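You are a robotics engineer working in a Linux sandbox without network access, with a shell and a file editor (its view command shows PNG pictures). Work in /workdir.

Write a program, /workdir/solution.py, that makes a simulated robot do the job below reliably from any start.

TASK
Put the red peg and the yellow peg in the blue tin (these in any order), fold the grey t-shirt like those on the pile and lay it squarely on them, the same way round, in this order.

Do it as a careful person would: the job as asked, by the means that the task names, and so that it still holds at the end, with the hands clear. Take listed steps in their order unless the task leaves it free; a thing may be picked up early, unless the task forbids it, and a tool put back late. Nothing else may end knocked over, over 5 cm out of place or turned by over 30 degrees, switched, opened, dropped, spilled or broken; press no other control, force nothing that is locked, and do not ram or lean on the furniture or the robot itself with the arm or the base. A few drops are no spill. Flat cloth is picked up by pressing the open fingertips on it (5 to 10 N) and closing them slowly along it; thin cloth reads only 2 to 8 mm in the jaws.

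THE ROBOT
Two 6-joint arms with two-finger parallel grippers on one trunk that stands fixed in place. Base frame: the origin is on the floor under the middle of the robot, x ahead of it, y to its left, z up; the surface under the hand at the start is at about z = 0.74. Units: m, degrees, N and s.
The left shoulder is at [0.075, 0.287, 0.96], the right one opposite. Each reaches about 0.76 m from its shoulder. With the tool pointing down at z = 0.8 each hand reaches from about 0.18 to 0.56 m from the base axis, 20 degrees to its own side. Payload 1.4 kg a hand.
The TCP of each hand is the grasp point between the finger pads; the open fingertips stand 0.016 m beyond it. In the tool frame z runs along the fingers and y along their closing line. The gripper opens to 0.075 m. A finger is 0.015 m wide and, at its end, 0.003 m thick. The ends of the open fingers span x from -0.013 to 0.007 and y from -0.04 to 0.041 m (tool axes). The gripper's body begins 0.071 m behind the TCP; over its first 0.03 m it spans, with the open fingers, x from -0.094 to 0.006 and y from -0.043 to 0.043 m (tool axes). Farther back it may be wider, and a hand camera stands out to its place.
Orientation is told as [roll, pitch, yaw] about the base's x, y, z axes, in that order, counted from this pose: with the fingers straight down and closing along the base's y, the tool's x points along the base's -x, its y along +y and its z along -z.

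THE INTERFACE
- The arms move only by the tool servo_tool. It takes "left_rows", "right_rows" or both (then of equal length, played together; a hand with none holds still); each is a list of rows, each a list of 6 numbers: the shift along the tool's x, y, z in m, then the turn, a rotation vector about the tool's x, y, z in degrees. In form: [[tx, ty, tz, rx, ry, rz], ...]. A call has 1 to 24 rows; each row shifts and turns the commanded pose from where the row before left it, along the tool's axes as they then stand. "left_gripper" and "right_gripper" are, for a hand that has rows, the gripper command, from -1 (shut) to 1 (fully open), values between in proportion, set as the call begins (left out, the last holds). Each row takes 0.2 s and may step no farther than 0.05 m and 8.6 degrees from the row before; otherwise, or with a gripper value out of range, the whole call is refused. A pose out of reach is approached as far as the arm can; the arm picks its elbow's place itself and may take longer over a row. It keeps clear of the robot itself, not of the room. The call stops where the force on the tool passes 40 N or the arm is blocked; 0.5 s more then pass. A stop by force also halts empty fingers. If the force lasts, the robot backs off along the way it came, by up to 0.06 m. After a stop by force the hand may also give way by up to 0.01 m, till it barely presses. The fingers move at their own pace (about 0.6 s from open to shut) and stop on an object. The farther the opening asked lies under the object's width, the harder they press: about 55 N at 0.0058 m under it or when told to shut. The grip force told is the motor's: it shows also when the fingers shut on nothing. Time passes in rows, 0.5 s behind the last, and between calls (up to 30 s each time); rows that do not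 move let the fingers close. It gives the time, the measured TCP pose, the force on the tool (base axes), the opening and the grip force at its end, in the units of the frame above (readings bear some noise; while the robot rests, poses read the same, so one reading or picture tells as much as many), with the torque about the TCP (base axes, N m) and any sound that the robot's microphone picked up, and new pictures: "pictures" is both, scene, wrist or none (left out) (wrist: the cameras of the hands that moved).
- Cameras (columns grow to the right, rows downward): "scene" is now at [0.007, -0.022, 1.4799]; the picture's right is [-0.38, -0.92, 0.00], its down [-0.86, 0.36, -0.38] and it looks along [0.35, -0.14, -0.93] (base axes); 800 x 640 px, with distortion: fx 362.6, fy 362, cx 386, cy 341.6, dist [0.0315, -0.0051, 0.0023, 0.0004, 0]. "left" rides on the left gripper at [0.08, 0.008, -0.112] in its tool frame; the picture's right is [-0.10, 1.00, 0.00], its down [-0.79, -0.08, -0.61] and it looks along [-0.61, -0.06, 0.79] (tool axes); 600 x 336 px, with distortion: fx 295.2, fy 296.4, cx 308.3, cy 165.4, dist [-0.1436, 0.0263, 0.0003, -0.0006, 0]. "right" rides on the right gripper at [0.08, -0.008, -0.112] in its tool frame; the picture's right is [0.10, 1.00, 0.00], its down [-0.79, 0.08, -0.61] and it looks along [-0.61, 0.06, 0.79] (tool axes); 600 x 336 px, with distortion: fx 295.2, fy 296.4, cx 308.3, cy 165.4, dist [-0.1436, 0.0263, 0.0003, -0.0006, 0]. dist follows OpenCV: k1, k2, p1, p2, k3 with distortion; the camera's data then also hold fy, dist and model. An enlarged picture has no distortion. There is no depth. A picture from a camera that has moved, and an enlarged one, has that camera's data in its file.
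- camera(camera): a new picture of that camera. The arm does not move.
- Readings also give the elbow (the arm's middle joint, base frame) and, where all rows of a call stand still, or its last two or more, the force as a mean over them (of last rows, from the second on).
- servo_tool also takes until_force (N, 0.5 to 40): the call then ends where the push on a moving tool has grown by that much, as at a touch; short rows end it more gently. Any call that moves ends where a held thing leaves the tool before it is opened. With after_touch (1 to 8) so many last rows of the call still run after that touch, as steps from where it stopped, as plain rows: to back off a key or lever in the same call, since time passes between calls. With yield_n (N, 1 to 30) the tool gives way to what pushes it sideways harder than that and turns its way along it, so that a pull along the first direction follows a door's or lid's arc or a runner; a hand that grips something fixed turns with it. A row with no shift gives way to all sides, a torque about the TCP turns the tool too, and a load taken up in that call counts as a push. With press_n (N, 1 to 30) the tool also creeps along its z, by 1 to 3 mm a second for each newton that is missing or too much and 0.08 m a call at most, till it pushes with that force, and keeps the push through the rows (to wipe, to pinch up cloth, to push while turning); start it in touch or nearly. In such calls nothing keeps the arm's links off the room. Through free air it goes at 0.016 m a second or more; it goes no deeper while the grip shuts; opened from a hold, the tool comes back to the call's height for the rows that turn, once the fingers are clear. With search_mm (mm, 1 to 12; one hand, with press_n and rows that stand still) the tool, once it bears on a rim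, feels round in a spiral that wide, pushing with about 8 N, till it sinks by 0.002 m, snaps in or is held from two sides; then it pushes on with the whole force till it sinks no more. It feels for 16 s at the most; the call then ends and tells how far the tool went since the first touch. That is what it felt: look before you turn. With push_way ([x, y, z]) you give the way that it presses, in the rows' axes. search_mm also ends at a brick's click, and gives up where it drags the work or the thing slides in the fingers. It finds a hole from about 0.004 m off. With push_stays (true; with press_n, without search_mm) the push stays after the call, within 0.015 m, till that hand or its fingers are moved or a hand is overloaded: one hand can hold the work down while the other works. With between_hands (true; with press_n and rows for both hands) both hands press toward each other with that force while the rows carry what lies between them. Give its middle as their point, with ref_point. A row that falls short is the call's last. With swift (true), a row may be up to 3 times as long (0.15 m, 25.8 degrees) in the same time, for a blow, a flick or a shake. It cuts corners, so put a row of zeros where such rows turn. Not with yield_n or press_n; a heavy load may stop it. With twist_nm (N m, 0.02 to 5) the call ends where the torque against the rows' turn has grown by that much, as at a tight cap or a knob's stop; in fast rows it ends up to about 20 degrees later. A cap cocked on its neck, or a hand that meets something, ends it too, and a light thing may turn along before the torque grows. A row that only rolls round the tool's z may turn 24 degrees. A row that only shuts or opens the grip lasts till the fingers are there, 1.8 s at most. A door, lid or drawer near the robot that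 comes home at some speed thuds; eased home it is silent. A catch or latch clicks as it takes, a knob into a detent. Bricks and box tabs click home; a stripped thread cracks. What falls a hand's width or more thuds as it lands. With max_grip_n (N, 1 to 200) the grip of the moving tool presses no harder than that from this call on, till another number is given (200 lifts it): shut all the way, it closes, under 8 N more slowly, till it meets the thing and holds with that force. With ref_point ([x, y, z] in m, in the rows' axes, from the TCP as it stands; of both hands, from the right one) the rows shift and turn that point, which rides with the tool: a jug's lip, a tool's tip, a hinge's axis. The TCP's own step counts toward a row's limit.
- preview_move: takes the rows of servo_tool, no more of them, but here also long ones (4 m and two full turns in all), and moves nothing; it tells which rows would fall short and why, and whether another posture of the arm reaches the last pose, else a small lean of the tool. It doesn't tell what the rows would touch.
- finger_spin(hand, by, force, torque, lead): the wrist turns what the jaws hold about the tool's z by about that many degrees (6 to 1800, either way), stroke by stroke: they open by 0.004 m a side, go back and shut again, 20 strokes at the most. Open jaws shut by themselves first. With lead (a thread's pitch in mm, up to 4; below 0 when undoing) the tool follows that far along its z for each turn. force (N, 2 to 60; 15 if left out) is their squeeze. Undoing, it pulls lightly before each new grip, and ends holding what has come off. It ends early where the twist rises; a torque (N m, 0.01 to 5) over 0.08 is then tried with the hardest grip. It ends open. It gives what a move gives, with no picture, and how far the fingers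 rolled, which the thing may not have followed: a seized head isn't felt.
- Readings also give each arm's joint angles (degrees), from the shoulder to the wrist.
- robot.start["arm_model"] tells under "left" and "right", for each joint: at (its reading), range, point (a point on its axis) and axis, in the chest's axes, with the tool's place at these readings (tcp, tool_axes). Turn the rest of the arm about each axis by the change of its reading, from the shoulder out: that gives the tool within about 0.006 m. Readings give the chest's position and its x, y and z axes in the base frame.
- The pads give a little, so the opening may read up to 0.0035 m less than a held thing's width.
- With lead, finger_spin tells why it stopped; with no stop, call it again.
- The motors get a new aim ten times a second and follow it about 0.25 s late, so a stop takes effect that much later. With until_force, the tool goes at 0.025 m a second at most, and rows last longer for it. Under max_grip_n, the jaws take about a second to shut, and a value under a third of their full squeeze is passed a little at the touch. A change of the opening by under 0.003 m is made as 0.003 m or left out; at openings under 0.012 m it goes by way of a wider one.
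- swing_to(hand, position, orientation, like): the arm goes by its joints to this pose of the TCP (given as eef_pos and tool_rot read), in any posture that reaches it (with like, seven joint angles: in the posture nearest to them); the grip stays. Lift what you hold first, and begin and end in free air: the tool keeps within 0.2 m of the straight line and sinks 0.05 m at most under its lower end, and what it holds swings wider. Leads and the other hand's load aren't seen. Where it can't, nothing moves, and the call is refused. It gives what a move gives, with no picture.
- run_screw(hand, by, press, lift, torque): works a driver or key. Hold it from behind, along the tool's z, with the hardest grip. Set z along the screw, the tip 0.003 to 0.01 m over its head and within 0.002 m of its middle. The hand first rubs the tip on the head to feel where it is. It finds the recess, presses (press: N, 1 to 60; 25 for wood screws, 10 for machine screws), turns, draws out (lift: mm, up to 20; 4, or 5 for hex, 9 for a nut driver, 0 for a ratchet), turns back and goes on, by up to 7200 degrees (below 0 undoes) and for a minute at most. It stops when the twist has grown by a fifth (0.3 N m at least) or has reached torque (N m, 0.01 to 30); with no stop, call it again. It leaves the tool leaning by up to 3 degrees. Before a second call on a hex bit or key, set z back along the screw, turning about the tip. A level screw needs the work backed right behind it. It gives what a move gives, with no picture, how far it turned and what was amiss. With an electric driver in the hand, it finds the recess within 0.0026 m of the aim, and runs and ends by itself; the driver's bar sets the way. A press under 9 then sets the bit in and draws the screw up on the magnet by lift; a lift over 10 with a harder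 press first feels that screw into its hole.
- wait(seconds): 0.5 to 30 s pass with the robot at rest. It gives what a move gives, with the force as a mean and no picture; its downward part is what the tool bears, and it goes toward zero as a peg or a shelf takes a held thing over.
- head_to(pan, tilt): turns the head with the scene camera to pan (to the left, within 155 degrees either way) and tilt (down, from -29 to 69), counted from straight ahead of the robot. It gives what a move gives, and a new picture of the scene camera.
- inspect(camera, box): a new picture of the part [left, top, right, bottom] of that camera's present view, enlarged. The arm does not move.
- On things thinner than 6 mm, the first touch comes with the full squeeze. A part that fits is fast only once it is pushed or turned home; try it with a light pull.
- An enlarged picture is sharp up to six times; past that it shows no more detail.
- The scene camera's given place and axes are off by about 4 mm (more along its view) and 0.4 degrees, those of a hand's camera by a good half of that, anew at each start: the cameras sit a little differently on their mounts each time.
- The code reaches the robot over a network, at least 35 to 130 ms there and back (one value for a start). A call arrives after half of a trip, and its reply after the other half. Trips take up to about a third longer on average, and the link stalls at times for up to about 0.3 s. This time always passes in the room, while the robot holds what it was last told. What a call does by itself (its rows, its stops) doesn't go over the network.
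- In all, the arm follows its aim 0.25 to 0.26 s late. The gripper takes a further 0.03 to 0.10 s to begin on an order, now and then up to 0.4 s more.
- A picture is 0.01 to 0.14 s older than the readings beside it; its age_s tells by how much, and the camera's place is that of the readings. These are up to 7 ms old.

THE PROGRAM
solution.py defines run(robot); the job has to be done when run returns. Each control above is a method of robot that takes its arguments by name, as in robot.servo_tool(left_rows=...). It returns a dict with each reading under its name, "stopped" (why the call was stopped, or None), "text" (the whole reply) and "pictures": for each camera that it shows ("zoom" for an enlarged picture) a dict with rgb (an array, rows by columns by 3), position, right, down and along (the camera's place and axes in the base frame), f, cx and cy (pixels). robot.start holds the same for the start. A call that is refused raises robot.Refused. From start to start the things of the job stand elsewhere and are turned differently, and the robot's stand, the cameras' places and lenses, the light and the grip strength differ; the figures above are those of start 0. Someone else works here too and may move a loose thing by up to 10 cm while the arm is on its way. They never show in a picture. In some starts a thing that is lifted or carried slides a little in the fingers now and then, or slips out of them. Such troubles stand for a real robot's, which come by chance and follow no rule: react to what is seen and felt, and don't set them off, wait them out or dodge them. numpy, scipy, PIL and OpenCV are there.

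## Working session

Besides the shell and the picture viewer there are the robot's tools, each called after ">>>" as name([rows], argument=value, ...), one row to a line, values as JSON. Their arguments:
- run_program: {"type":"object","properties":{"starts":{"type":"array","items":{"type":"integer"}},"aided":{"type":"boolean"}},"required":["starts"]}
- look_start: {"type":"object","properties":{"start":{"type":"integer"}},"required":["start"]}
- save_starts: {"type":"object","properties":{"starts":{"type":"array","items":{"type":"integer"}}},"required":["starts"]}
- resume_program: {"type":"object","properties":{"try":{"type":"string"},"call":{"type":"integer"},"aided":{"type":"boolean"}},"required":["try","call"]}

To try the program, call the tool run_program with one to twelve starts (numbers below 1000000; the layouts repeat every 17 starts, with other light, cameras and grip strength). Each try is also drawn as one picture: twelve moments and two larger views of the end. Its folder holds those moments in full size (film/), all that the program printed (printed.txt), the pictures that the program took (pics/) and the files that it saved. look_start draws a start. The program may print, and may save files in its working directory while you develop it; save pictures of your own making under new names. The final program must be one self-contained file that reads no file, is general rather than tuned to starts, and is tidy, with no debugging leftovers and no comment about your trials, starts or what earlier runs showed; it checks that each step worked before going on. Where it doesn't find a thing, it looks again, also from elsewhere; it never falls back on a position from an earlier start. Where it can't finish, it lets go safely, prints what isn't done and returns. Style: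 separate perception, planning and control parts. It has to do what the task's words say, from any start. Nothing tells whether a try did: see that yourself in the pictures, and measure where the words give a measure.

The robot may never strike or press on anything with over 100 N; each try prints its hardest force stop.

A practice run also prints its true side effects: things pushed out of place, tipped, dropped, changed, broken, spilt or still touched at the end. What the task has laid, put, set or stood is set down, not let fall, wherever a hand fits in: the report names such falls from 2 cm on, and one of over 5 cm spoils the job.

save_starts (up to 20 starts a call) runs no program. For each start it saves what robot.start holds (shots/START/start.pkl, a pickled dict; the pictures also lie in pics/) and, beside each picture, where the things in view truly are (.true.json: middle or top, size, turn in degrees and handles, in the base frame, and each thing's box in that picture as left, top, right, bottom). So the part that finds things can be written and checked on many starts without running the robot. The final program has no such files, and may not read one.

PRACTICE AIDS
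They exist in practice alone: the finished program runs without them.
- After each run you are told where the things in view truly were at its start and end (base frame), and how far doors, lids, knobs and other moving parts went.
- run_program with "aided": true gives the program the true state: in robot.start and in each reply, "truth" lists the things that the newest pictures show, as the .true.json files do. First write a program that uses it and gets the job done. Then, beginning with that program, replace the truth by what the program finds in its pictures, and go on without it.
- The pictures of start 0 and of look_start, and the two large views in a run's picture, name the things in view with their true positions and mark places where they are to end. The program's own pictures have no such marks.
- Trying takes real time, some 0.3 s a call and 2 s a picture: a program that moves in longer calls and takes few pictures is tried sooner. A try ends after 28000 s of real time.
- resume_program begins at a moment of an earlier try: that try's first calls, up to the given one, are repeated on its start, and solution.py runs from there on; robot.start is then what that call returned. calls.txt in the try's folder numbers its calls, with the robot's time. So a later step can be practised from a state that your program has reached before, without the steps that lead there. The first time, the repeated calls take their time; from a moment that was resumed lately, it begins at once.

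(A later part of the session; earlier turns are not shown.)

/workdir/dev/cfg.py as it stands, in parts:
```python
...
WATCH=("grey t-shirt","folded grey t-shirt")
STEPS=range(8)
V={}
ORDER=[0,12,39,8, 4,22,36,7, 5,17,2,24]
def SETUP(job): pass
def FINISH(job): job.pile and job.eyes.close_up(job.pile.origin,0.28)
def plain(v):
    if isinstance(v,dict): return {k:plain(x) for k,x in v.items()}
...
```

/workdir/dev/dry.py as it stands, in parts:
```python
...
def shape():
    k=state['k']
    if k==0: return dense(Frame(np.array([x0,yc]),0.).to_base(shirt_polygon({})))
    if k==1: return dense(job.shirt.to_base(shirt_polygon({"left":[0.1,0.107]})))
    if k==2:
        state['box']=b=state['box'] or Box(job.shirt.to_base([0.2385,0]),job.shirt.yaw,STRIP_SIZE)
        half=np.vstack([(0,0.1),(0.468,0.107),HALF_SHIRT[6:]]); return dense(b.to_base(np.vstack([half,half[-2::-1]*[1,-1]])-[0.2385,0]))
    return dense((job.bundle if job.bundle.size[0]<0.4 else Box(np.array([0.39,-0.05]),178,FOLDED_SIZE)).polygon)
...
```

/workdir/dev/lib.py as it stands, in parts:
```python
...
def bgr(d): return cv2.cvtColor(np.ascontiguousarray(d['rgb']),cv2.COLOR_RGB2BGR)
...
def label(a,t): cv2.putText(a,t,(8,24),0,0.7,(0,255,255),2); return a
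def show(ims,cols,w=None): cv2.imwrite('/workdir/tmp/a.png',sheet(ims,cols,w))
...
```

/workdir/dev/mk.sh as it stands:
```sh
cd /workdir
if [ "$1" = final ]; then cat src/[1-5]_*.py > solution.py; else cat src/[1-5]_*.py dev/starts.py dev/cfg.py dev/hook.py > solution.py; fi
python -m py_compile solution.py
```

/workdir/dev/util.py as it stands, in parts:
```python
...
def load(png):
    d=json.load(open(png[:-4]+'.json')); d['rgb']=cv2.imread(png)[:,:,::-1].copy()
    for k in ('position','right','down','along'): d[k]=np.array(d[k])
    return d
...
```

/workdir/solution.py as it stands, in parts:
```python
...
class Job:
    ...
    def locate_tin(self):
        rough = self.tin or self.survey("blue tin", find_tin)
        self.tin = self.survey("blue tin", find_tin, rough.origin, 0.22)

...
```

>>> run_program(starts=[217,218,219,220,221,222,223,224,225,226,247,248])

```text
start 217: the program ran to its end; ended at 391 s after 237 calls; force stops 0; side effects: none; picture: runs/066_start217/film.png
truly, at the start (base frame, m): red peg middle [0.319, 0.139, 0.748], turned -24.0 degrees; peg tin top [0.698, 0.186, 0.744], turned -85.0 degrees; yellow peg middle [0.423, 0.103, 0.748], turned -78.0 degrees; grey t-shirt middle [0.494, -0.13, 0.742], its own corners (two of the hem, then the upper outer ends) [[0.234, -0.312, 0.742], [0.234, 0.052, 0.743], [0.621, 0.145, 0.743], [0.621, -0.405, 0.743]], the middle of its top edge [0.718, -0.13, 0.742], 100% lying open; hessian middle [0.382, 0.384, 0.759], its own corners [[0.364, 0.493, 0.743], [0.396, 0.396, 0.743], [0.467, 0.286, 0.743], [0.279, 0.369, 0.743]], 35% lying open; short fence middle [0.58, 0.42, 0.758], turned -90.0 degrees; blue tin middle [0.698, 0.186, 0.757], turned -85.0 degrees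; short fence middle [0.63, 0.42, 0.758], turned -90.0 degrees
truly, at the end (base frame, m): red peg middle [0.696, 0.207, 0.752], turned 4.0 degrees; peg tin top [0.7, 0.186, 0.744], turned -85.0 degrees; yellow peg middle [0.698, 0.173, 0.752], turned 3.0 degrees; grey t-shirt middle [0.405, -0.509, 0.793], its own corners (two of the hem, then the upper outer ends) [[0.536, -0.484, 0.797], [0.528, -0.536, 0.793], [0.403, -0.458, 0.795], [0.413, -0.492, 0.786]], the middle of its top edge [0.512, -0.512, 0.787], 27% lying open; hessian middle [0.382, 0.384, 0.759], its own corners [[0.364, 0.493, 0.743], [0.396, 0.396, 0.743], [0.467, 0.286, 0.743], [0.279, 0.369, 0.743]], 35% lying open; folded grey t-shirt middle [0.419, -0.514, 0.771], turned -91.0 degrees; short fence middle [0.58, 0.42, 0.758], turned -90.0 degrees; folded grey t-shirt middle [0.428, -0.524, 0.75], turned -94.0 degrees

start 218: the program ran to its end; ended at 368 s after 224 calls; force stops 0; side effects: none; picture: runs/066_start218/film.png
truly, at the start (base frame, m): red peg middle [0.333, 0.051, 0.748], turned -91.0 degrees; peg tin top [0.627, 0.185, 0.744], turned -80.0 degrees; yellow peg middle [0.411, 0.062, 0.748], turned -59.0 degrees; grey t-shirt middle [0.444, -0.18, 0.742], its own corners (two of the hem, then the upper outer ends) [[0.184, -0.362, 0.742], [0.184, 0.002, 0.743], [0.571, 0.095, 0.743], [0.571, -0.455, 0.743]], the middle of its top edge [0.668, -0.18, 0.742], 100% lying open; hessian middle [0.332, 0.334, 0.759], its own corners [[0.314, 0.443, 0.743], [0.346, 0.346, 0.743], [0.417, 0.236, 0.743], [0.229, 0.319, 0.743]], 35% lying open; blue tin middle [0.627, 0.185, 0.757], turned -80.0 degrees; short fence middle [0.53, 0.37, 0.758],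 turned -90.0 degrees; short fence middle [0.58, 0.37, 0.758], turned -90.0 degrees
truly, at the end (base frame, m): red peg middle [0.621, 0.203, 0.752], turned 7.0 degrees; peg tin top [0.627, 0.185, 0.744], turned -80.0 degrees; yellow peg middle [0.632, 0.176, 0.752], turned 14.0 degrees; grey t-shirt middle [0.313, -0.56, 0.793], its own corners (two of the hem, then the upper outer ends) [[0.421, -0.484, 0.795], [0.444, -0.561, 0.793], [0.301, -0.515, 0.799], [0.33, -0.557, 0.786]], the middle of its top edge [0.417, -0.527, 0.787], 28% lying open; hessian middle [0.332, 0.334, 0.759], its own corners [[0.314, 0.443, 0.743], [0.346, 0.346, 0.743], [0.417, 0.236, 0.743], [0.229, 0.319, 0.743]], 35% lying open; folded grey t-shirt middle [0.33, -0.564, 0.771], turned -76.0 degrees; folded grey t-shirt middle [0.344, -0.562, 0.75], turned -78.0 degrees; short fence middle [0.53, 0.37, 0.758], turned -90.0 degrees; long fence middle [0.495, 0.635, 0.759], turned -90.0 degrees; short fence middle [0.58, 0.37, 0.758], turned -90.0 degrees; long fence middle [0.545, 0.635, 0.758], turned -90.0 degrees

start 219: the program ran to its end; ended at 392 s after 222 calls; force stops 0; side effects: none; picture: runs/066_start219/film.png
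truly, at the start (base frame, m): red peg middle [0.365, 0.068, 0.748], turned -105.0 degrees; peg tin top [0.695, 0.151, 0.744], turned -92.0 degrees; yellow peg middle [0.456, 0.092, 0.748], turned -76.0 degrees; grey t-shirt middle [0.494, -0.18, 0.742], its own corners (two of the hem, then the upper outer ends) [[0.234, -0.362, 0.742], [0.234, 0.002, 0.743], [0.621, 0.095, 0.743], [0.621, -0.455, 0.743]], the middle of its top edge [0.718, -0.18, 0.742], 100% lying open; hessian middle [0.382, 0.334, 0.759], its own corners [[0.364, 0.443, 0.743], [0.396, 0.346, 0.743], [0.467, 0.236, 0.743], [0.279, 0.319, 0.743]], 35% lying open; short fence middle [0.58, 0.37, 0.758], turned -90.0 degrees
truly, at the end (base frame, m): red peg middle [0.702, 0.164, 0.752], turned -1.0 degrees; peg tin top [0.697, 0.15, 0.744], turned -92.0 degrees; yellow peg middle [0.694, 0.135, 0.752], turned -2.0 degrees; grey t-shirt middle [0.39, -0.565, 0.793], its own corners (two of the hem, then the upper outer ends) [[0.51, -0.526, 0.79], [0.517, -0.621, 0.794], [0.37, -0.556, 0.792], [0.419, -0.513, 0.792]], the middle of its top edge [0.496, -0.576, 0.787], 30% lying open; hessian middle [0.382, 0.334, 0.759], its own corners [[0.364, 0.443, 0.743], [0.396, 0.346, 0.743], [0.467, 0.236, 0.743], [0.279, 0.319, 0.743]], 35% lying open; folded grey t-shirt middle [0.401, -0.567, 0.771], turned -90.0 degrees; folded grey t-shirt middle [0.411, -0.575, 0.75], turned -92.0 degrees; short fence middle [0.58, 0.37, 0.758], turned -90.0 degrees; long fence middle [0.545, 0.635, 0.759], turned -90.0 degrees

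start 220: the program ran to its end; ended at 370 s after 223 calls; force stops 0; side effects: none; picture: runs/066_start220/film.png
truly, at the start (base frame, m): red peg middle [0.305, 0.068, 0.748], turned -100.0 degrees; peg tin top [0.618, 0.17, 0.744], turned -74.0 degrees; yellow peg middle [0.429, 0.077, 0.748], turned -94.0 degrees; grey t-shirt middle [0.444, -0.18, 0.742], its own corners (two of the hem, then the upper outer ends) [[0.184, -0.362, 0.742], [0.184, 0.002, 0.743], [0.571, 0.095, 0.743], [0.571, -0.455, 0.743]], the middle of its top edge [0.668, -0.18, 0.742], 100% lying open; hessian middle [0.332, 0.334, 0.759], its own corners [[0.314, 0.443, 0.743], [0.346, 0.346, 0.743], [0.417, 0.236, 0.743], [0.229, 0.319, 0.743]], 35% lying open; long fence middle [0.495, 0.635, 0.759], turned -90.0 degrees; short fence middle [0.53, 0.37, 0.758], turned -90.0 degrees; long fence middle [0.545, 0.635, 0.758], turned -90.0 degrees; short fence middle [0.58, 0.37, 0.758], turned -90.0 degrees; casting frame leaflet middle [0.734, 0.555, 0.873], turned -90.0 degrees; folded grey t-shirt middle [0.383, -0.576, 0.771], turned -83.0 degrees
truly, at the end (base frame, m): red peg middle [0.609, 0.185, 0.752], turned 16.0 degrees; peg tin top [0.618, 0.17, 0.744], turned -74.0 degrees; yellow peg middle [0.619, 0.155, 0.752], turned 20.0 degrees; grey t-shirt middle [0.371, -0.571, 0.793], its own corners (two of the hem, then the upper outer ends) [[0.488, -0.507, 0.791], [0.497, -0.59, 0.794], [0.382, -0.526, 0.801], [0.385, -0.603, 0.786]], the middle of its top edge [0.476, -0.553, 0.787], 28% lying open; hessian middle [0.332, 0.334, 0.759], its own corners [[0.314, 0.443, 0.743], [0.346, 0.346, 0.743], [0.417, 0.236, 0.743], [0.229, 0.319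, 0.743]], 35% lying open; short fence middle [0.53, 0.37, 0.758], turned -90.0 degrees; folded grey t-shirt middle [0.383, -0.576, 0.771], turned -83.0 degrees; folded grey t-shirt middle [0.397, -0.578, 0.75], turned -86.0 degrees; long fence middle [0.495, 0.635, 0.759], turned -90.0 degrees; short fence middle [0.58, 0.37, 0.758], turned -90.0 degrees; long fence middle [0.545, 0.635, 0.758], turned -90.0 degrees

start 221: the program ran to its end; ended at 408 s after 256 calls; force stops 0; side effects: none; picture: runs/066_start221/film.png
truly, at the start (base frame, m): red peg middle [0.343, 0.074, 0.748], turned -112.0 degrees; peg tin top [0.628, 0.171, 0.744], turned -102.0 degrees; yellow peg middle [0.43, 0.079, 0.748], turned -90.0 degrees; grey t-shirt middle [0.444, -0.18, 0.742], its own corners (two of the hem, then the upper outer ends) [[0.184, -0.362, 0.742], [0.184, 0.002, 0.743], [0.571, 0.095, 0.743], [0.571, -0.455, 0.743]], the middle of its top edge [0.668, -0.18, 0.742], 100% lying open; hessian middle [0.332, 0.334, 0.759], its own corners [[0.314, 0.443, 0.743], [0.346, 0.346, 0.743], [0.417, 0.236, 0.743], [0.229, 0.319, 0.743]], 35% lying open; folded grey t-shirt middle [0.317, -0.538, 0.771], turned -91.0 degrees
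truly, at the end (base frame, m): red peg middle [0.626, 0.192, 0.752], turned -4.0 degrees; peg tin top [0.629, 0.171, 0.744], turned -102.0 degrees; yellow peg middle [0.624, 0.162, 0.752], turned -7.0 degrees; grey t-shirt middle [0.309, -0.536, 0.794], its own corners (two of the hem, then the upper outer ends) [[0.422, -0.509, 0.791], [0.424, -0.577, 0.792], [0.304, -0.49, 0.799], [0.317, -0.512, 0.786]], the middle of its top edge [0.421, -0.535, 0.788], 27% lying open; hessian middle [0.332, 0.334, 0.759], its own corners [[0.314, 0.443, 0.743], [0.346, 0.346, 0.743], [0.417, 0.236, 0.743], [0.229, 0.319, 0.743]], 35% lying open; folded grey t-shirt middle [0.317, -0.538, 0.771], turned -91.0 degrees; folded grey t-shirt middle [0.326, -0.547, 0.75], turned -93.0 degrees; short fence middle [0.53, 0.37, 0.758], turned -90.0 degrees; long fence middle [0.495, 0.635, 0.759], turned -90.0 degrees; short fence middle [0.58, 0.37, 0.758], turned -90.0 degrees; long fence middle [0.545, 0.635, 0.758], turned -90.0 degrees

start 222: the program ran to its end; ended at 338 s after 210 calls; force stops 4, the hardest at 43 N; side effects: none; picture: runs/066_start222/film.png
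truly, at the start (base frame, m): red peg middle [0.329, 0.105, 0.748], turned 145.0 degrees; peg tin top [0.618, 0.217, 0.744], turned -102.0 degrees; yellow peg middle [0.476, 0.113, 0.748], turned -65.0 degrees; grey t-shirt middle [0.494, -0.13, 0.742], its own corners (two of the hem, then the upper outer ends) [[0.234, -0.312, 0.742], [0.234, 0.052, 0.743], [0.621, 0.145, 0.743], [0.621, -0.405, 0.743]], the middle of its top edge [0.718, -0.13, 0.742], 100% lying open; hessian middle [0.382, 0.384, 0.759], its own corners [[0.364, 0.493, 0.743], [0.396, 0.396, 0.743], [0.467, 0.286, 0.743], [0.279, 0.369, 0.743]], 35% lying open; blue tin middle [0.618, 0.217, 0.757], turned -102.0 degrees; short fence middle [0.58, 0.42, 0.758], turned -90.0 degrees; short fence middle [0.63, 0.42, 0.758], turned -90.0 degrees; folded grey t-shirt middle [0.389, -0.505, 0.771], turned -81.0 degrees
truly, at the end (base frame, m): red peg middle [0.59, -0.077, 0.755], turned 126.0 degrees; peg tin top [0.579, -0.087, 0.747], turned -138.0 degrees; yellow peg middle [0.558, -0.087, 0.756], turned -47.0 degrees; grey t-shirt middle [0.42, -0.039, 0.743], its own corners (two of the hem, then the upper outer ends) [[0.174, -0.119, 0.681], [0.206, 0.088, 0.759], [0.585, 0.175, 0.749], [0.46, -0.331, 0.742]], the middle of its top edge [0.636, -0.099, 0.742], 90% lying open; hessian middle [0.382, 0.384, 0.759], its own corners [[0.364, 0.493, 0.743], [0.396, 0.396, 0.743], [0.467, 0.286, 0.743], [0.279, 0.369, 0.743]], 35% lying open; folded grey t-shirt middle [0.389, -0.505, 0.771], turned -81.0 degrees; folded grey t-shirt middle [0.403, -0.504, 0.75], turned -83.0 degrees; short fence middle [0.58, 0.42, 0.758], turned -90.0 degrees
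While trying to fold the shirt's left side in: a move was stopped (stopped in row 2 (left hand): the force on the tool passed its limit at 42 N (the readings are from after the stop); the commanded pose is now the measured one).
While trying to fold the shirt's left side in: a move was stopped (stopped in row 2 (left hand): the force on the tool passed its limit at 41 N (the readings are from after the stop); the commanded pose is now the measured one).
While trying to fold the shirt's left side in: a move was stopped (stopped in row 2 (left hand): the force on the tool passed its limit at 43 N (the readings are from after the stop); the commanded pose is now the measured one).
While trying to fold the shirt's left side in: a move was stopped (stopped in row 2 (left hand): the force on the tool passed its limit at 43 N (the readings are from after the stop); the commanded pose is now the measured one).
While trying to fold its right side in: the left hand did not get where it was sent.
While trying to fold its right side in: the left hand did not get where it was sent.
While trying to fold its right side in: the left hand did not get where it was sent.
While trying to fold its right side in: the left hand did not get where it was sent.
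While trying to fold its right side in: the left hand did not get where it was sent.
While trying to fold its right side in: the left hand did not get where it was sent.
Not done: fold its right side in; fold its shoulders over; turn it round; bring it beside the pile; lay it squarely on the pile.

start 223: the program ran to its end; ended at 366 s after 228 calls; force stops 0; side effects: none; picture: runs/066_start223/film.png
truly, at the start (base frame, m): red peg middle [0.373, 0.106, 0.748], turned -114.0 degrees; peg tin top [0.744, 0.129, 0.744], turned -102.0 degrees; yellow peg middle [0.466, 0.129, 0.748], turned -73.0 degrees; grey t-shirt middle [0.494, -0.13, 0.742], its own corners (two of the hem, then the upper outer ends) [[0.234, -0.312, 0.742], [0.234, 0.052, 0.743], [0.621, 0.145, 0.743], [0.621, -0.405, 0.743]], the middle of its top edge [0.718, -0.13, 0.742], 100% lying open; hessian middle [0.382, 0.384, 0.759], its own corners [[0.364, 0.493, 0.743], [0.396, 0.396, 0.743], [0.467, 0.286, 0.743], [0.279, 0.369, 0.743]], 35% lying open; short fence middle [0.58, 0.42, 0.758], turned -90.0 degrees; folded grey t-shirt middle [0.404, -0.501, 0.771], turned -93.0 degrees; long fence middle [0.545, 0.685, 0.759], turned -90.0 degrees; folded grey t-shirt middle [0.413, -0.512, 0.75], turned -96.0 degrees; short fence middle [0.63, 0.42, 0.758], turned -90.0 degrees
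truly, at the end (base frame, m): red peg middle [0.762, 0.146, 0.752], turned -21.0 degrees; peg tin top [0.745, 0.132, 0.744], turned -105.0 degrees; yellow peg middle [0.751, 0.124, 0.752], turned -17.0 degrees; grey t-shirt middle [0.392, -0.486, 0.793], its own corners (two of the hem, then the upper outer ends) [[0.509, -0.466, 0.791], [0.513, -0.541, 0.792], [0.392, -0.447, 0.796], [0.391, -0.514, 0.786]], the middle of its top edge [0.505, -0.498, 0.788], 26% lying open; hessian middle [0.382, 0.384, 0.759], its own corners [[0.364, 0.493, 0.743], [0.396, 0.396, 0.743], [0.467, 0.286, 0.743], [0.279, 0.369, 0.743]], 35% lying open; folded grey t-shirt middle [0.404, -0.501, 0.771], turned -93.0 degrees; folded grey t-shirt middle [0.413, -0.512, 0.75], turned -96.0 degrees; short fence middle [0.58, 0.42, 0.758], turned -90.0 degrees

start 224: the program ran to its end; ended at 379 s after 225 calls; force stops 0; side effects: none; picture: runs/066_start224/film.png
truly, at the start (base frame, m): red peg middle [0.313, 0.151, 0.748], turned -85.0 degrees; peg tin top [0.655, 0.287, 0.744], turned -95.0 degrees; yellow peg middle [0.406, 0.149, 0.748], turned -92.0 degrees; grey t-shirt middle [0.444, -0.08, 0.742], its own corners (two of the hem, then the upper outer ends) [[0.184, -0.262, 0.742], [0.184, 0.102, 0.743], [0.571, 0.195, 0.743], [0.571, -0.355, 0.743]], the middle of its top edge [0.668, -0.08, 0.742], 100% lying open; hessian middle [0.332, 0.434, 0.759], its own corners [[0.314, 0.543, 0.743], [0.346, 0.446, 0.743], [0.417, 0.336, 0.743], [0.229, 0.419, 0.743]], 35% lying open; short fence middle [0.53, 0.47, 0.758], turned -90.0 degrees; short fence middle [0.58, 0.47, 0.758], turned -90.0 degrees; blue tin middle [0.655, 0.287, 0.757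], turned -95.0 degrees; folded grey t-shirt middle [0.34, -0.455, 0.771], turned -88.0 degrees
truly, at the end (base frame, m): red peg middle [0.652, 0.311, 0.752], turned -13.0 degrees; peg tin top [0.655, 0.287, 0.744], turned -95.0 degrees; yellow peg middle [0.648, 0.275, 0.752], turned -3.0 degrees; grey t-shirt middle [0.321, -0.446, 0.794], its own corners (two of the hem, then the upper outer ends) [[0.454, -0.389, 0.792], [0.451, -0.476, 0.795], [0.322, -0.42, 0.792], [0.273, -0.453, 0.786]], the middle of its top edge [0.425, -0.445, 0.787], 29% lying open; hessian middle [0.332, 0.434, 0.759], its own corners [[0.314, 0.543, 0.743], [0.346, 0.446, 0.743], [0.417, 0.336, 0.743], [0.229, 0.419, 0.743]], 35% lying open; folded grey t-shirt middle [0.34, -0.455, 0.771], turned -88.0 degrees; folded grey t-shirt middle [0.349, -0.461, 0.75], turned -91.0 degrees; short fence middle [0.53, 0.47, 0.758], turned -90.0 degrees; short fence middle [0.58, 0.47, 0.758], turned -90.0 degrees

start 225: the program ran to its end; ended at 380 s after 234 calls; force stops 0; side effects: none; picture: runs/066_start225/film.png
truly, at the start (base frame, m): red peg middle [0.332, 0.068, 0.748], turned -30.0 degrees; peg tin top [0.622, 0.171, 0.744], turned -95.0 degrees; yellow peg middle [0.44, 0.09, 0.748], turned -89.0 degrees; grey t-shirt middle [0.444, -0.18, 0.742], its own corners (two of the hem, then the upper outer ends) [[0.184, -0.362, 0.742], [0.184, 0.002, 0.743], [0.571, 0.095, 0.743], [0.571, -0.455, 0.743]], the middle of its top edge [0.668, -0.18, 0.742], 100% lying open; hessian middle [0.332, 0.334, 0.759], its own corners [[0.314, 0.443, 0.743], [0.346, 0.346, 0.743], [0.417, 0.236, 0.743], [0.229, 0.319, 0.743]], 35% lying open; blue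 tin middle [0.622, 0.171, 0.757], turned -95.0 degrees; short fence middle [0.53, 0.37, 0.758], turned -90.0 degrees; short fence middle [0.58, 0.37, 0.758], turned -90.0 degrees
truly, at the end (base frame, m): red peg middle [0.621, 0.186, 0.752], turned -5.0 degrees; peg tin top [0.623, 0.17, 0.744], turned -95.0 degrees; yellow peg middle [0.617, 0.157, 0.752], turned -7.0 degrees; grey t-shirt middle [0.379, -0.565, 0.793], its own corners (two of the hem, then the upper outer ends) [[0.511, -0.524, 0.785], [0.505, -0.608, 0.792], [0.382, -0.516, 0.797], [0.366, -0.58, 0.797]], the middle of its top edge [0.488, -0.565, 0.788], 28% lying open; hessian middle [0.332, 0.334, 0.759], its own corners [[0.314, 0.443, 0.743], [0.346, 0.346, 0.743], [0.417, 0.236, 0.743], [0.229, 0.319, 0.743]], 35% lying open; short fence middle [0.53, 0.37, 0.758], turned -90.0 degrees; folded grey t-shirt middle [0.383, -0.571, 0.771], turned -89.0 degrees; folded grey t-shirt middle [0.393, -0.578, 0.75], turned -92.0 degrees; long fence middle [0.495, 0.635, 0.759], turned -90.0 degrees; short fence middle [0.58, 0.37, 0.758], turned -90.0 degrees; long fence middle [0.545, 0.635, 0.758], turned -90.0 degrees

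start 226: the program ran to its end; ended at 412 s after 242 calls; force stops 0; side effects: none; picture: runs/066_start226/film.png
truly, at the start (base frame, m): red peg middle [0.237, 0.036, 0.748], turned -25.0 degrees; peg tin top [0.586, 0.18, 0.744], turned -97.0 degrees; yellow peg middle [0.376, 0.063, 0.748], turned -90.0 degrees; grey t-shirt middle [0.444, -0.18, 0.742], its own corners (two of the hem, then the upper outer ends) [[0.184, -0.362, 0.742], [0.184, 0.002, 0.743], [0.571, 0.095, 0.743], [0.571, -0.455, 0.743]], the middle of its top edge [0.668, -0.18, 0.742], 100% lying open; hessian middle [0.332, 0.334, 0.759], its own corners [[0.314, 0.443, 0.743], [0.346, 0.346, 0.743], [0.417, 0.236, 0.743], [0.229, 0.319, 0.743]], 35% lying open; blue tin middle [0.586, 0.18, 0.757], turned -97.0 degrees; short fence middle [0.53, 0.37, 0.758], turned -90.0 degrees; short fence middle [0.58, 0.37, 0.758], turned -90.0 degrees
truly, at the end (base frame, m): red peg middle [0.582, 0.196, 0.752], turned -9.0 degrees; peg tin top [0.585, 0.18, 0.744], turned -97.0 degrees; yellow peg middle [0.579, 0.168, 0.752], turned -8.0 degrees; grey t-shirt middle [0.378, -0.568, 0.794], its own corners (two of the hem, then the upper outer ends) [[0.516, -0.533, 0.795], [0.504, -0.616, 0.795], [0.368, -0.554, 0.799], [0.346, -0.554, 0.786]], the middle of its top edge [0.48, -0.575, 0.787], 29% lying open; hessian middle [0.332, 0.334, 0.759], its own corners [[0.314, 0.443, 0.743], [0.346, 0.346, 0.743], [0.417, 0.236, 0.743], [0.229, 0.319, 0.743]], 35% lying open; short fence middle [0.53, 0.37, 0.758], turned -90.0 degrees; folded grey t-shirt middle [0.39, -0.578, 0.771], turned -89.0 degrees; folded grey t-shirt middle [0.4, -0.586, 0.75], turned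 -92.0 degrees; long fence middle [0.495, 0.635, 0.759], turned -90.0 degrees; short fence middle [0.58, 0.37, 0.758], turned -90.0 degrees; long fence middle [0.545, 0.635, 0.758], turned -90.0 degrees

start 247: the program ran to its end; ended at 391 s after 236 calls; force stops 0; side effects: none; picture: runs/066_start247/film.png
truly, at the start (base frame, m): red peg middle [0.312, 0.053, 0.748], turned -75.0 degrees; peg tin top [0.662, 0.122, 0.744], turned -90.0 degrees; yellow peg middle [0.45, 0.089, 0.748], turned -84.0 degrees; grey t-shirt middle [0.444, -0.18, 0.742], its own corners (two of the hem, then the upper outer ends) [[0.184, -0.362, 0.742], [0.184, 0.002, 0.743], [0.571, 0.095, 0.743], [0.571, -0.455, 0.743]], the middle of its top edge [0.668, -0.18, 0.742], 100% lying open; hessian middle [0.332, 0.334, 0.759], its own corners [[0.314, 0.443, 0.743], [0.346, 0.346, 0.743], [0.417, 0.236, 0.743], [0.229, 0.319, 0.743]], 35% lying open; folded grey t-shirt middle [0.304, -0.494, 0.771], turned -85.0 degrees; folded grey t-shirt middle [0.317, -0.498, 0.75], turned -88.0 degrees
truly, at the end (base frame, m): red peg middle [0.662, 0.145, 0.752], turned -1.0 degrees; peg tin top [0.662, 0.123, 0.744], turned -90.0 degrees; yellow peg middle [0.659, 0.112, 0.752], turned -2.0 degrees; grey t-shirt middle [0.292, -0.49, 0.794], its own corners (two of the hem, then the upper outer ends) [[0.408, -0.45, 0.791], [0.42, -0.52, 0.791], [0.267, -0.543, 0.794], [0.29, -0.493, 0.787]], the middle of its top edge [0.402, -0.47, 0.787], 28% lying open; hessian middle [0.332, 0.334, 0.759], its own corners [[0.314, 0.443, 0.743], [0.346, 0.346, 0.743], [0.417, 0.236, 0.743], [0.229, 0.319, 0.743]], 35% lying open; folded grey t-shirt middle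 [0.304, -0.494, 0.771], turned -85.0 degrees; folded grey t-shirt middle [0.317, -0.498, 0.75], turned -88.0 degrees; short fence middle [0.53, 0.37, 0.758], turned -90.0 degrees; long fence middle [0.495, 0.635, 0.759], turned -90.0 degrees; short fence middle [0.58, 0.37, 0.758], turned -90.0 degrees; long fence middle [0.545, 0.635, 0.758], turned -90.0 degrees

start 248: the program ran to its end; ended at 397 s after 222 calls; force stops 0; side effects: none; picture: runs/066_start248/film.png
truly, at the start (base frame, m): red peg middle [0.286, 0.092, 0.748], turned 147.0 degrees; peg tin top [0.635, 0.219, 0.744], turned -109.0 degrees; yellow peg middle [0.377, 0.097, 0.748], turned -95.0 degrees; grey t-shirt middle [0.444, -0.13, 0.742], its own corners (two of the hem, then the upper outer ends) [[0.184, -0.312, 0.742], [0.184, 0.052, 0.743], [0.571, 0.145, 0.743], [0.571, -0.405, 0.743]], the middle of its top edge [0.668, -0.13, 0.742], 100% lying open; hessian middle [0.332, 0.384, 0.759], its own corners [[0.314, 0.493, 0.743], [0.346, 0.396, 0.743], [0.417, 0.286, 0.743], [0.229, 0.369, 0.743]], 35% lying open; blue tin middle [0.635, 0.219, 0.757], turned -109.0 degrees; short fence middle [0.53, 0.42, 0.758], turned -90.0 degrees; short fence middle [0.58, 0.42, 0.758], turned -90.0 degrees; folded grey t-shirt middle [0.322, -0.505, 0.771], turned -80.0 degrees; folded grey t-shirt middle [0.336, -0.504, 0.75], turned -83.0 degrees
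truly, at the end (base frame, m): red peg middle [0.646, 0.236, 0.752], turned 165.0 degrees; peg tin top [0.635, 0.219, 0.744], turned -109.0 degrees; yellow peg middle [0.628, 0.207, 0.752], turned -15.0 degrees; grey t-shirt middle [0.305, -0.505, 0.793], its own corners (two of the hem, then the upper outer ends) [[0.424, -0.441, 0.792], [0.432, -0.52, 0.793], [0.281, -0.496, 0.793], [0.303, -0.538, 0.789]], the middle of its top edge [0.416, -0.48, 0.787], 29% lying open; hessian middle [0.332, 0.384, 0.759], its own corners [[0.314, 0.493, 0.743], [0.346, 0.396, 0.743], [0.417, 0.286, 0.743], [0.229, 0.369, 0.743]], 35% lying open; folded grey t-shirt middle [0.322, -0.505, 0.771], turned -80.0 degrees; folded grey t-shirt middle [0.336, -0.504, 0.75], turned -83.0 degrees; short fence middle [0.53, 0.42, 0.758], turned -90.0 degrees; short fence middle [0.58, 0.42, 0.758], turned -90.0 degrees; long fence middle [0.495, 0.685, 0.759], turned -90.0 degrees
```

View /workdir/runs/066_start222/film.png

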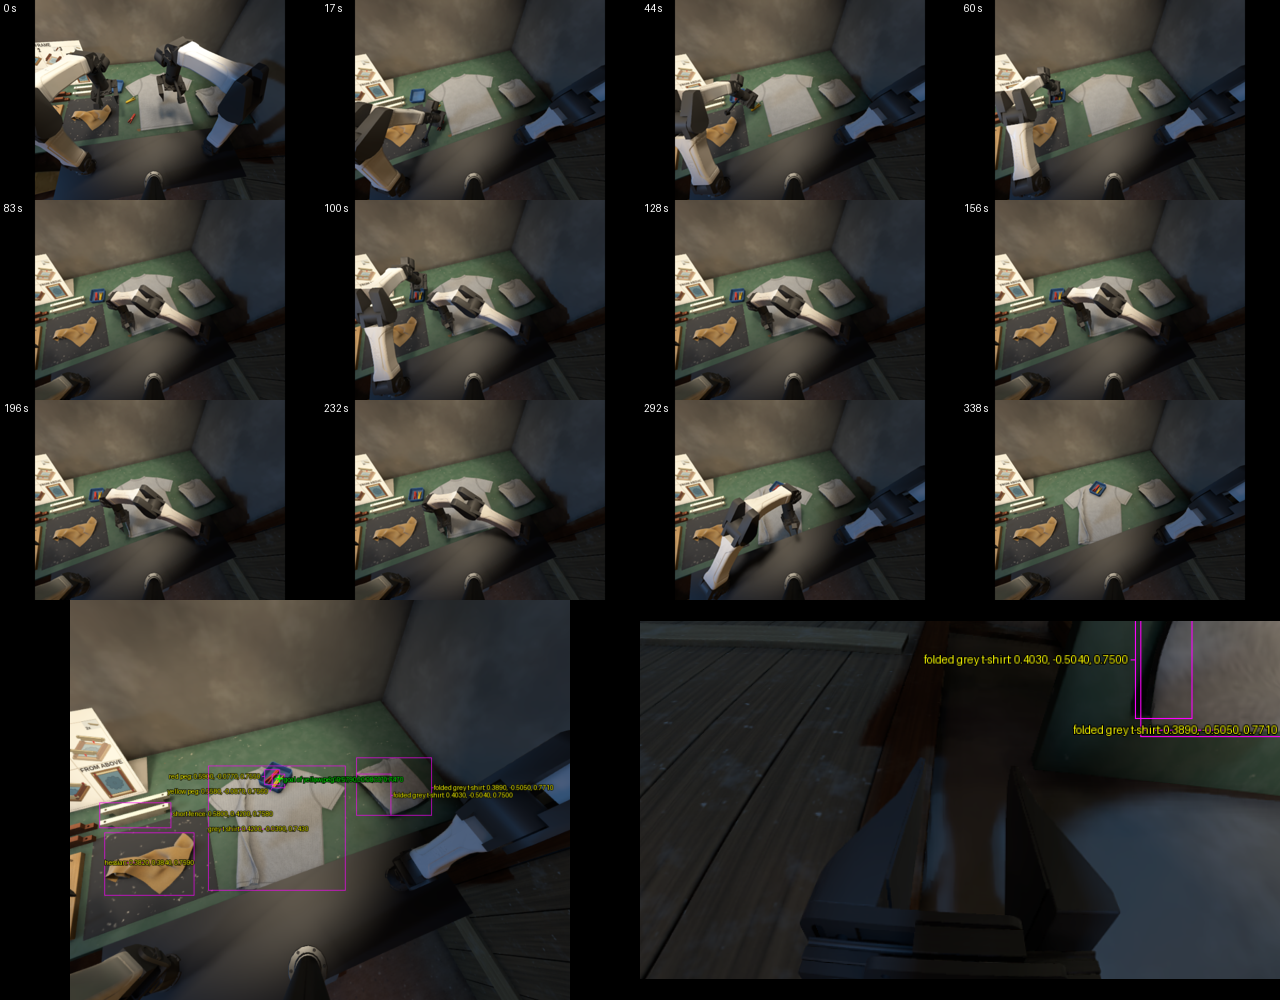

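```bash
cd /workdir; ls runs/066_start222/pics | grep png | tr '\n' ' '; sed -n 30,125p runs/066_start222/calls.txt | cut -c1-100 | tr '\n' ';'
```

```text
000_left.png 000_right.png 000_scene.png 002_scene.png 003_zoom.png 004_zoom.png 005_zoom.png 006_zoom.png 010_left.png 020_left.png 033_zoom.png 034_zoom.png 035_zoom.png 036_zoom.png 037_zoom.png 038_zoom.png 042_left.png 052_left.png 064_zoom.png 065_zoom.png 066_scene.png 067_zoom.png 072_right.png 083_left.png 095_zoom.png 096_zoom.png 101_right.png 111_left.png 123_zoom.png 124_zoom.png 129_right.png 138_left.png 150_zoom.png 151_zoom.png 156_right.png 165_left.png 176_zoom.png 177_zoom.png 181_right.png 191_left.png 199_zoom.png 203_zoom.png 206_zoom.png 213_zoom.png 214_zoom.png 215_zoom.png 220_zoom.png 221_zoom.png 225_zoom.png 226_zoom.png 229_zoom.png 230_zoom.png 235_zoom.png 236_zoom.png 239_zoom.png 240_zoom.png 245_zoom.png 30 39.4 s inspect;31 39.5 s inspect;32 39.6 s inspect;33 39.7 s inspect;34 44.1 s servo_tool;35 45.1 s wait;36 45.2 s camera;37 46.4 s servo_tool;38 47.7 s servo_tool;39 48.6 s servo_tool;40 49.4 s servo_tool;41 50.3 s servo_tool;42 53.4 s servo_tool;43 54.5 s wait;44 54.5 s camera;45 56.6 s servo_tool;46 57.6 s wait;47 59.0 s servo_tool;48 60.0 s wait;49 61.4 s servo_tool;50 62.3 s servo_tool;51 63.6 s servo_tool;52 66.4 s servo_tool;53 70.5 s servo_tool;54 70.6 s inspect;55 70.8 s inspect;56 70.8 s camera;57 70.9 s inspect;58 76.8 s servo_tool;59 78.0 s servo_tool;60 79.0 s wait;61 79.1 s camera;62 80.3 s servo_tool;63 81.6 s servo_tool;64 82.6 s servo_tool;65 83.5 s servo_tool;66 89.1 s servo_tool;67 93.6 s servo_tool;68 94.7 s wait;69 94.7 s camera;70 95.9 s servo_tool;71 97.0 s servo_tool;72 98.0 s servo_tool;73 99.3 s servo_tool;74 100.1 s servo_tool;75 101.0 s servo_tool;76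 102.4 s servo_tool;77 107.8 s servo_tool;78 109.4 s servo_tool;79 109.5 s inspect;80 109.5 s inspect;81 115.3 s servo_tool;82 116.8 s servo_tool;83 117.9 s wait;84 117.9 s camera;85 119.1 s servo_tool;86 120.5 s servo_tool;87 121.4 s servo_tool;88 122.6 s servo_tool;89 128.1 s servo_tool;90 132.8 s servo_tool;91 133.8 s wait;92 133.9 s camera;93 135.1 s servo_tool;94 136.2 s servo_tool;95 137.2 s servo_tool;96 138.5 s servo_tool;97 139.3 s servo_tool;98 140.2 s servo_tool;99 141.6 s servo_tool;100 146.9 s servo_tool;101 148.5 s servo_tool;102 148.6 s inspect;103 148.6 s inspect;104 154.2 s servo_tool;105 155.8 s servo_tool;106 156.8 s wait;107 156.9 s camera;108 158.1 s servo_tool;109 159.4 s servo_tool;110 160.4 s servo_tool;111 161.3 s servo_tool;112 166.9 s servo_tool;113 171.4 s servo_tool;114 172.5 s wait;115 172.5 s camera;116 173.7 s servo_tool;117 174.8 s servo_tool;118 176.1 s servo_tool;119 177.5 s servo_tool;120 178.3 s servo_tool;121 179.2 s servo_tool;122 180.6 s servo_tool;123 185.9 s servo_tool;124 187.5 s servo_tool;125 187.6 s inspect;
```

```bash
cd /workdir && python - <<'EOF'
exec(open('/workdir/dev/lib.py').read())
r='runs/066_start222/pics/'
ims=[label(cv2.resize(bgr(load(r+f+'.png')),(600,int(600*load(r+f+'.png')['rgb'].shape[0]/load(r+f+'.png')['rgb'].shape[1]))),f) for f in ('083_left','191_left','067_zoom','177_zoom','199_zoom','203_zoom')]
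show(ims,2)
EOF
```

```text
(no output)
```

View /workdir/tmp/a.png

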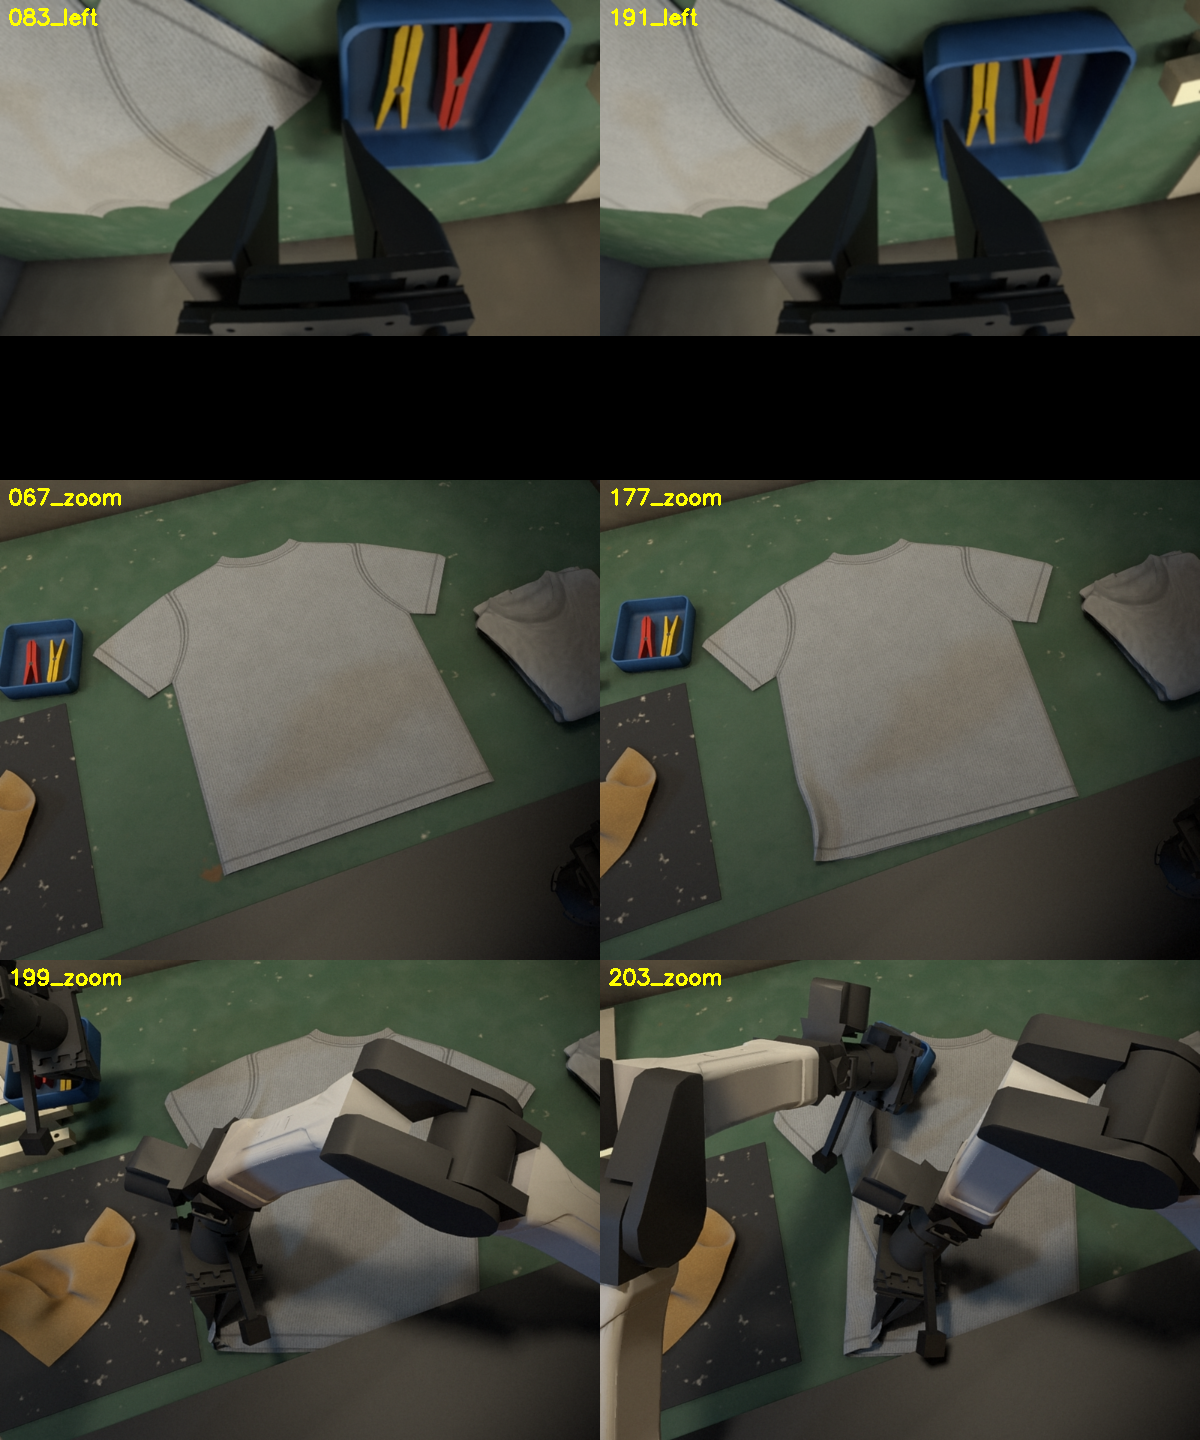

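```bash
cd /workdir && cp solution.py tmp/solution_066.py && rm -rf src_B14 && cp -r src src_B14 && cp dev/cfg.py dev/cfg_plain2.py && python - <<'EOF'
s=open('dev/cfg.py').read()
s=s.replace('STEPS=range(8)','STEPS=[2]').replace('def SETUP(job): pass','''def SETUP(job):
    job.locate_tin()
    job.attempt=lambda name,test,action:(test(),action(),True)[-1]''')
open('dev/cfg.py','w').write(s)
EOF
sh dev/mk.sh; grep -n "def tin_shell" -A8 src/2_see.py; grep -n "def depth_on_cloth" -A22 src/2_see.py; grep -n "^def hand_error" -A32 src/2_see.py; sed -n 60,194p src/1_base.py; ls shots | wc -l; cat dev/smoke.py
```

```text
120:def tin_shell(tin):
121-    """Points round the tin's foot and rim."""
122-    half = TIN_INSIDE / 2 + TIN_WALL
123-    corner = half - [(0, 0.008), (0.0024, 0.0024), (0.008, 0)]
124-    ring = tin.to_base(np.vstack([corner * signs for signs in ((1, 1), (1, -1), (-1, 1), (-1, -1))]))
125-    return np.vstack([at_height(ring, TABLE), at_height(ring, TIN_RIM)])
126-
127-
128-def silhouette(picture, points):
460:def depth_on_cloth(picture, tip, error, spot, inward):
461-    """How far inside the cloth's edge a spot lies, by the camera of a hand that is off by error."""
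462-    table, steps, depths = bare_table(picture), np.arange(-0.03, 0.065, 0.001), []
463-    for aside in (-0.005, 0, 0.005):
464-        line = Frame(spot[:2], heading(inward)).to_base(np.c_[steps, np.full(len(steps), aside)])
465-        bare = picture.sample(table, seen_from(error, tip, at_height(line, TABLE + LAYER))) > 0.5
466-        edges = [steps[i] for i in range(len(steps) - 15) if bare[i] and not bare[i + 1:i + 16].any()]
467-        if edges:
468-            depths.append(-min(edges, key=abs))
469-    return float(np.median(depths)) if depths else None
470-
471-
472-def tin_from_hand(picture, tip, expected):
473-    """The tin, placed as the readings of the hand whose camera shows it would place it."""
474-    blue = closed(opened(picture.masks["blue"], 1), 2)
475-    hidden = (grown(picture.masks["red"] | picture.masks["yellow"], 3)
476-              | picture.filled(SHUT_FINGERS_IN_VIEW * picture.shape[::-1]))
477-    parts = contours(blue & picture.table_top(), least=150)
478-    if not parts:
479-        return None
480-    edge = convex_part(np.vstack(parts))
481-    rough = picture.on_level((edge.min(axis=0) + edge.max(axis=0)) / 2, (TABLE + TIN_RIM) / 2)[0]
482-    edge = edge[picture.without_border(~hidden)[edge[:, 1], edge[:, 0]]]
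431:def hand_error(picture, tip, outline, radius, least_share):
432-    """How a hand is truly shifted and turned from its reading, by where its camera shows an outline.
433-
434-    None if no more than that share of the outline's points in view can be matched.
435-    """
436-    points = outline.edge[np.linalg.norm(outline.edge - tip[:2], axis=1) < radius]
437-    tangents = at_height(outline.tangents(points), 0)
438-    points, table, view = at_height(points, outline.z), bare_table(picture), in_view(picture)
439-
440-    def in_picture(error, points):
441-        return picture.project(seen_from(error, tip, points))
442-
443-    def matches(error):
444-        pixels = in_picture(error, points)
445-        along = in_picture(error, points + 0.001 * tangents) - pixels
446-        ways = along[:, ::-1] * [-1, 1] / (np.linalg.norm(along, axis=1, keepdims=True) + 1e-9)
447-        return pixels, ways, edge_gaps(table, view, pixels, ways)
448-
449-    error, scales = np.zeros(6), (40, 20, 10, 5, 2.5)
450-    for stage in range(1, len(scales) + 1):
451-        pixels, ways, gaps = matches(error)
452-        met = np.isfinite(gaps)
453-        error = robust_fit(lambda error: ((in_picture(error, points) - pixels) * ways).sum(axis=1)[met] - gaps[met],
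454-                           np.zeros(6), [0.008] * 3 + [3.5] * 3, scales[:stage])
455-    gaps = matches(error)[2][picture.sample(view, seen_from(error, tip, points)) > 0.5]
456-    trusted = len(gaps) >= 8 and np.mean(np.abs(gaps) < 4) > least_share and np.abs(error[:3]).max() < 0.045
457-    return error if trusted else None
458-
459-
460-def depth_on_cloth(picture, tip, error, spot, inward):
461-    """How far inside the cloth's edge a spot lies, by the camera of a hand that is off by error."""
462-    table, steps, depths = bare_table(picture), np.arange(-0.03, 0.065, 0.001), []
463-    for aside in (-0.005, 0, 0.005):
def wrap(angle, period=360):
    return (angle + period / 2) % period - period / 2


def heading(vector):
    return float(np.degrees(np.arctan2(vector[1], vector[0])))


def direction(angle):
    return np.array([np.cos(np.radians(angle)), np.sin(np.radians(angle))])


def distance(a, b):
    """Distance between two points, seen from above."""
    return float(np.hypot(a[0] - b[0], a[1] - b[1]))


def at_height(points, z):
    points = np.asarray(points, float)[..., :2]
    return np.concatenate([points, np.full(points.shape[:-1] + (1,), z)], axis=-1)


def signed_distance(polygon, points):
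    """Distances of points from a polygon's outline, negative inside it."""
    edges = np.roll(polygon, -1, axis=0) - polygon
    spokes = np.reshape(points, (-1, 1, 2)) - polygon
    along = np.clip((spokes * edges).sum(-1) / ((edges ** 2).sum(-1) + 1e-18), 0, 1)
    gaps = np.linalg.norm(spokes - along[..., None] * edges, axis=-1).min(axis=1)
    straddles = (spokes[..., 1] < 0) != (spokes[..., 1] < edges[:, 1])
    leftward = edges[:, 0] * spokes[..., 1] > edges[:, 1] * spokes[..., 0]
    inside = (straddles & (leftward == (edges[:, 1] > 0))).sum(axis=1) % 2 == 1
    return np.where(inside, -gaps, gaps)


def along_sides(polygon, spacing=0.003):
    """Points all round a polygon."""
    return np.vstack([np.linspace(a, b, 1 + int(distance(a, b) / spacing), endpoint=False)
                      for a, b in zip(polygon, np.roll(polygon, -1, axis=0))])


def robust_fit(misfit, guess, spread, scales):
    """Parameters within about spread of guess that make most of misfit's values small."""
    guess, spread = np.asarray(guess, float), np.asarray(spread, float)
    step = np.zeros(len(guess))
    for scale in scales:
        def residuals(step):
            errors = misfit(guess + step * spread) / scale
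            return np.r_[0.6 * np.sign(errors) * np.sqrt(np.log1p(errors ** 2)), step]
        step = least_squares(residuals, step, xtol=1e-4, ftol=1e-4, max_nfev=40).x
    return guess + step * spread


@dataclass(frozen=True)
class Frame:
    """A place and a direction on the table."""
    origin: np.ndarray
    yaw: float

    @property
    def axes(self):
        return np.array([direction(self.yaw), direction(self.yaw + 90)])

    def to_base(self, points):
        return self.origin + np.asarray(points, float) @ self.axes

    def to_own(self, points):
        return (np.asarray(points, float)[..., :2] - self.origin) @ self.axes.T


@dataclass(frozen=True)
class Box(Frame):
    """A rectangle on the table, with its origin in the middle."""
    size: np.ndarray

    def corner(self, signs):
        return self.to_base(np.multiply(signs, self.size) / 2)

    @property
    def polygon(self):
        return self.corner([(1, 1), (-1, 1), (-1, -1), (1, -1)])


def tool_axes(yaw, tilt=0.0, roll=0.0):
    """The tool's axes. Tilt points the fingers along yaw, roll points them to the left of it."""
    angles = np.stack(np.broadcast_arrays(roll, np.negative(tilt), yaw), axis=-1)
    return Rotation.from_euler("xyz", angles, degrees=True).as_matrix() @ TOOL_DOWN


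def tip_offset(axes):
    """From the TCP to the middle of the fingertips, at the height of their lower edge."""
    return axes @ FINGERTIP - 0.01 * np.abs(axes[..., 2, :1]) * [0, 0, 1]


@dataclass(frozen=True)
class Pose:
    """Where a hand's fingertips are and how its tool is turned."""
    tip: np.ndarray
    axes: np.ndarray

    @property
    def tcp(self):
        return self.tip - tip_offset(self.axes)

    @property
    def angles(self):
        """Yaw, tilt and roll."""
        roll, pitch, yaw = Rotation.from_matrix(self.axes @ TOOL_DOWN).as_euler("xyz", degrees=True)
        return np.array([yaw, -pitch, roll])

    def shifted(self, shift):
        return Pose(self.tip + shift, self.axes)

    def raised(self, height):
        return self.shifted([0, 0, height])

    def turn_to(self, other):
        """The rotation vector, about the tool's axes, that gives the other pose's axes."""
        return Rotation.from_matrix(self.axes.T @ other.axes).as_rotvec(degrees=True)

    def towards(self, other, share):
        turn = Rotation.from_rotvec(self.turn_to(other) * share, degrees=True).as_matrix()
        return Pose(self.tip + (other.tip - self.tip) * share, self.axes @ turn)


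def shirt_polygon(folds):
    """The shirt's outline; folds tells, for each side that is folded in, how wide it is at hem and shoulder."""
    def half(fold):
        if fold is None:
            return HALF_SHIRT
        shoulder = np.interp(fold[1], HALF_SHIRT[:3:-1, 1], HALF_SHIRT[:3:-1, 0])
        return np.vstack([(0, fold[0]), (shoulder, fold[1]), HALF_SHIRT[6:]])

    return np.vstack([half(folds.get("left")), half(folds.get("right"))[-2::-1] * [1, -1]])


33
# runs solution.py against a stub robot whose first call ends the test
import runpy,pickle,sys,os,tempfile
S=sys.argv[1] if len(sys.argv)>1 else '0'
start=pickle.load(open(f'/workdir/shots/{S}/start.pkl','rb'))
os.chdir(tempfile.mkdtemp())
class Done(BaseException): pass
class R:
    class Refused(Exception): pass
    def __init__(s): s.start=start
    def __getattr__(s,n):
        def f(**k): raise Done(n)
        return f
try: runpy.run_path('/workdir/solution.py')['run'](R())
except Done as e: print('smoke ok',e)
```

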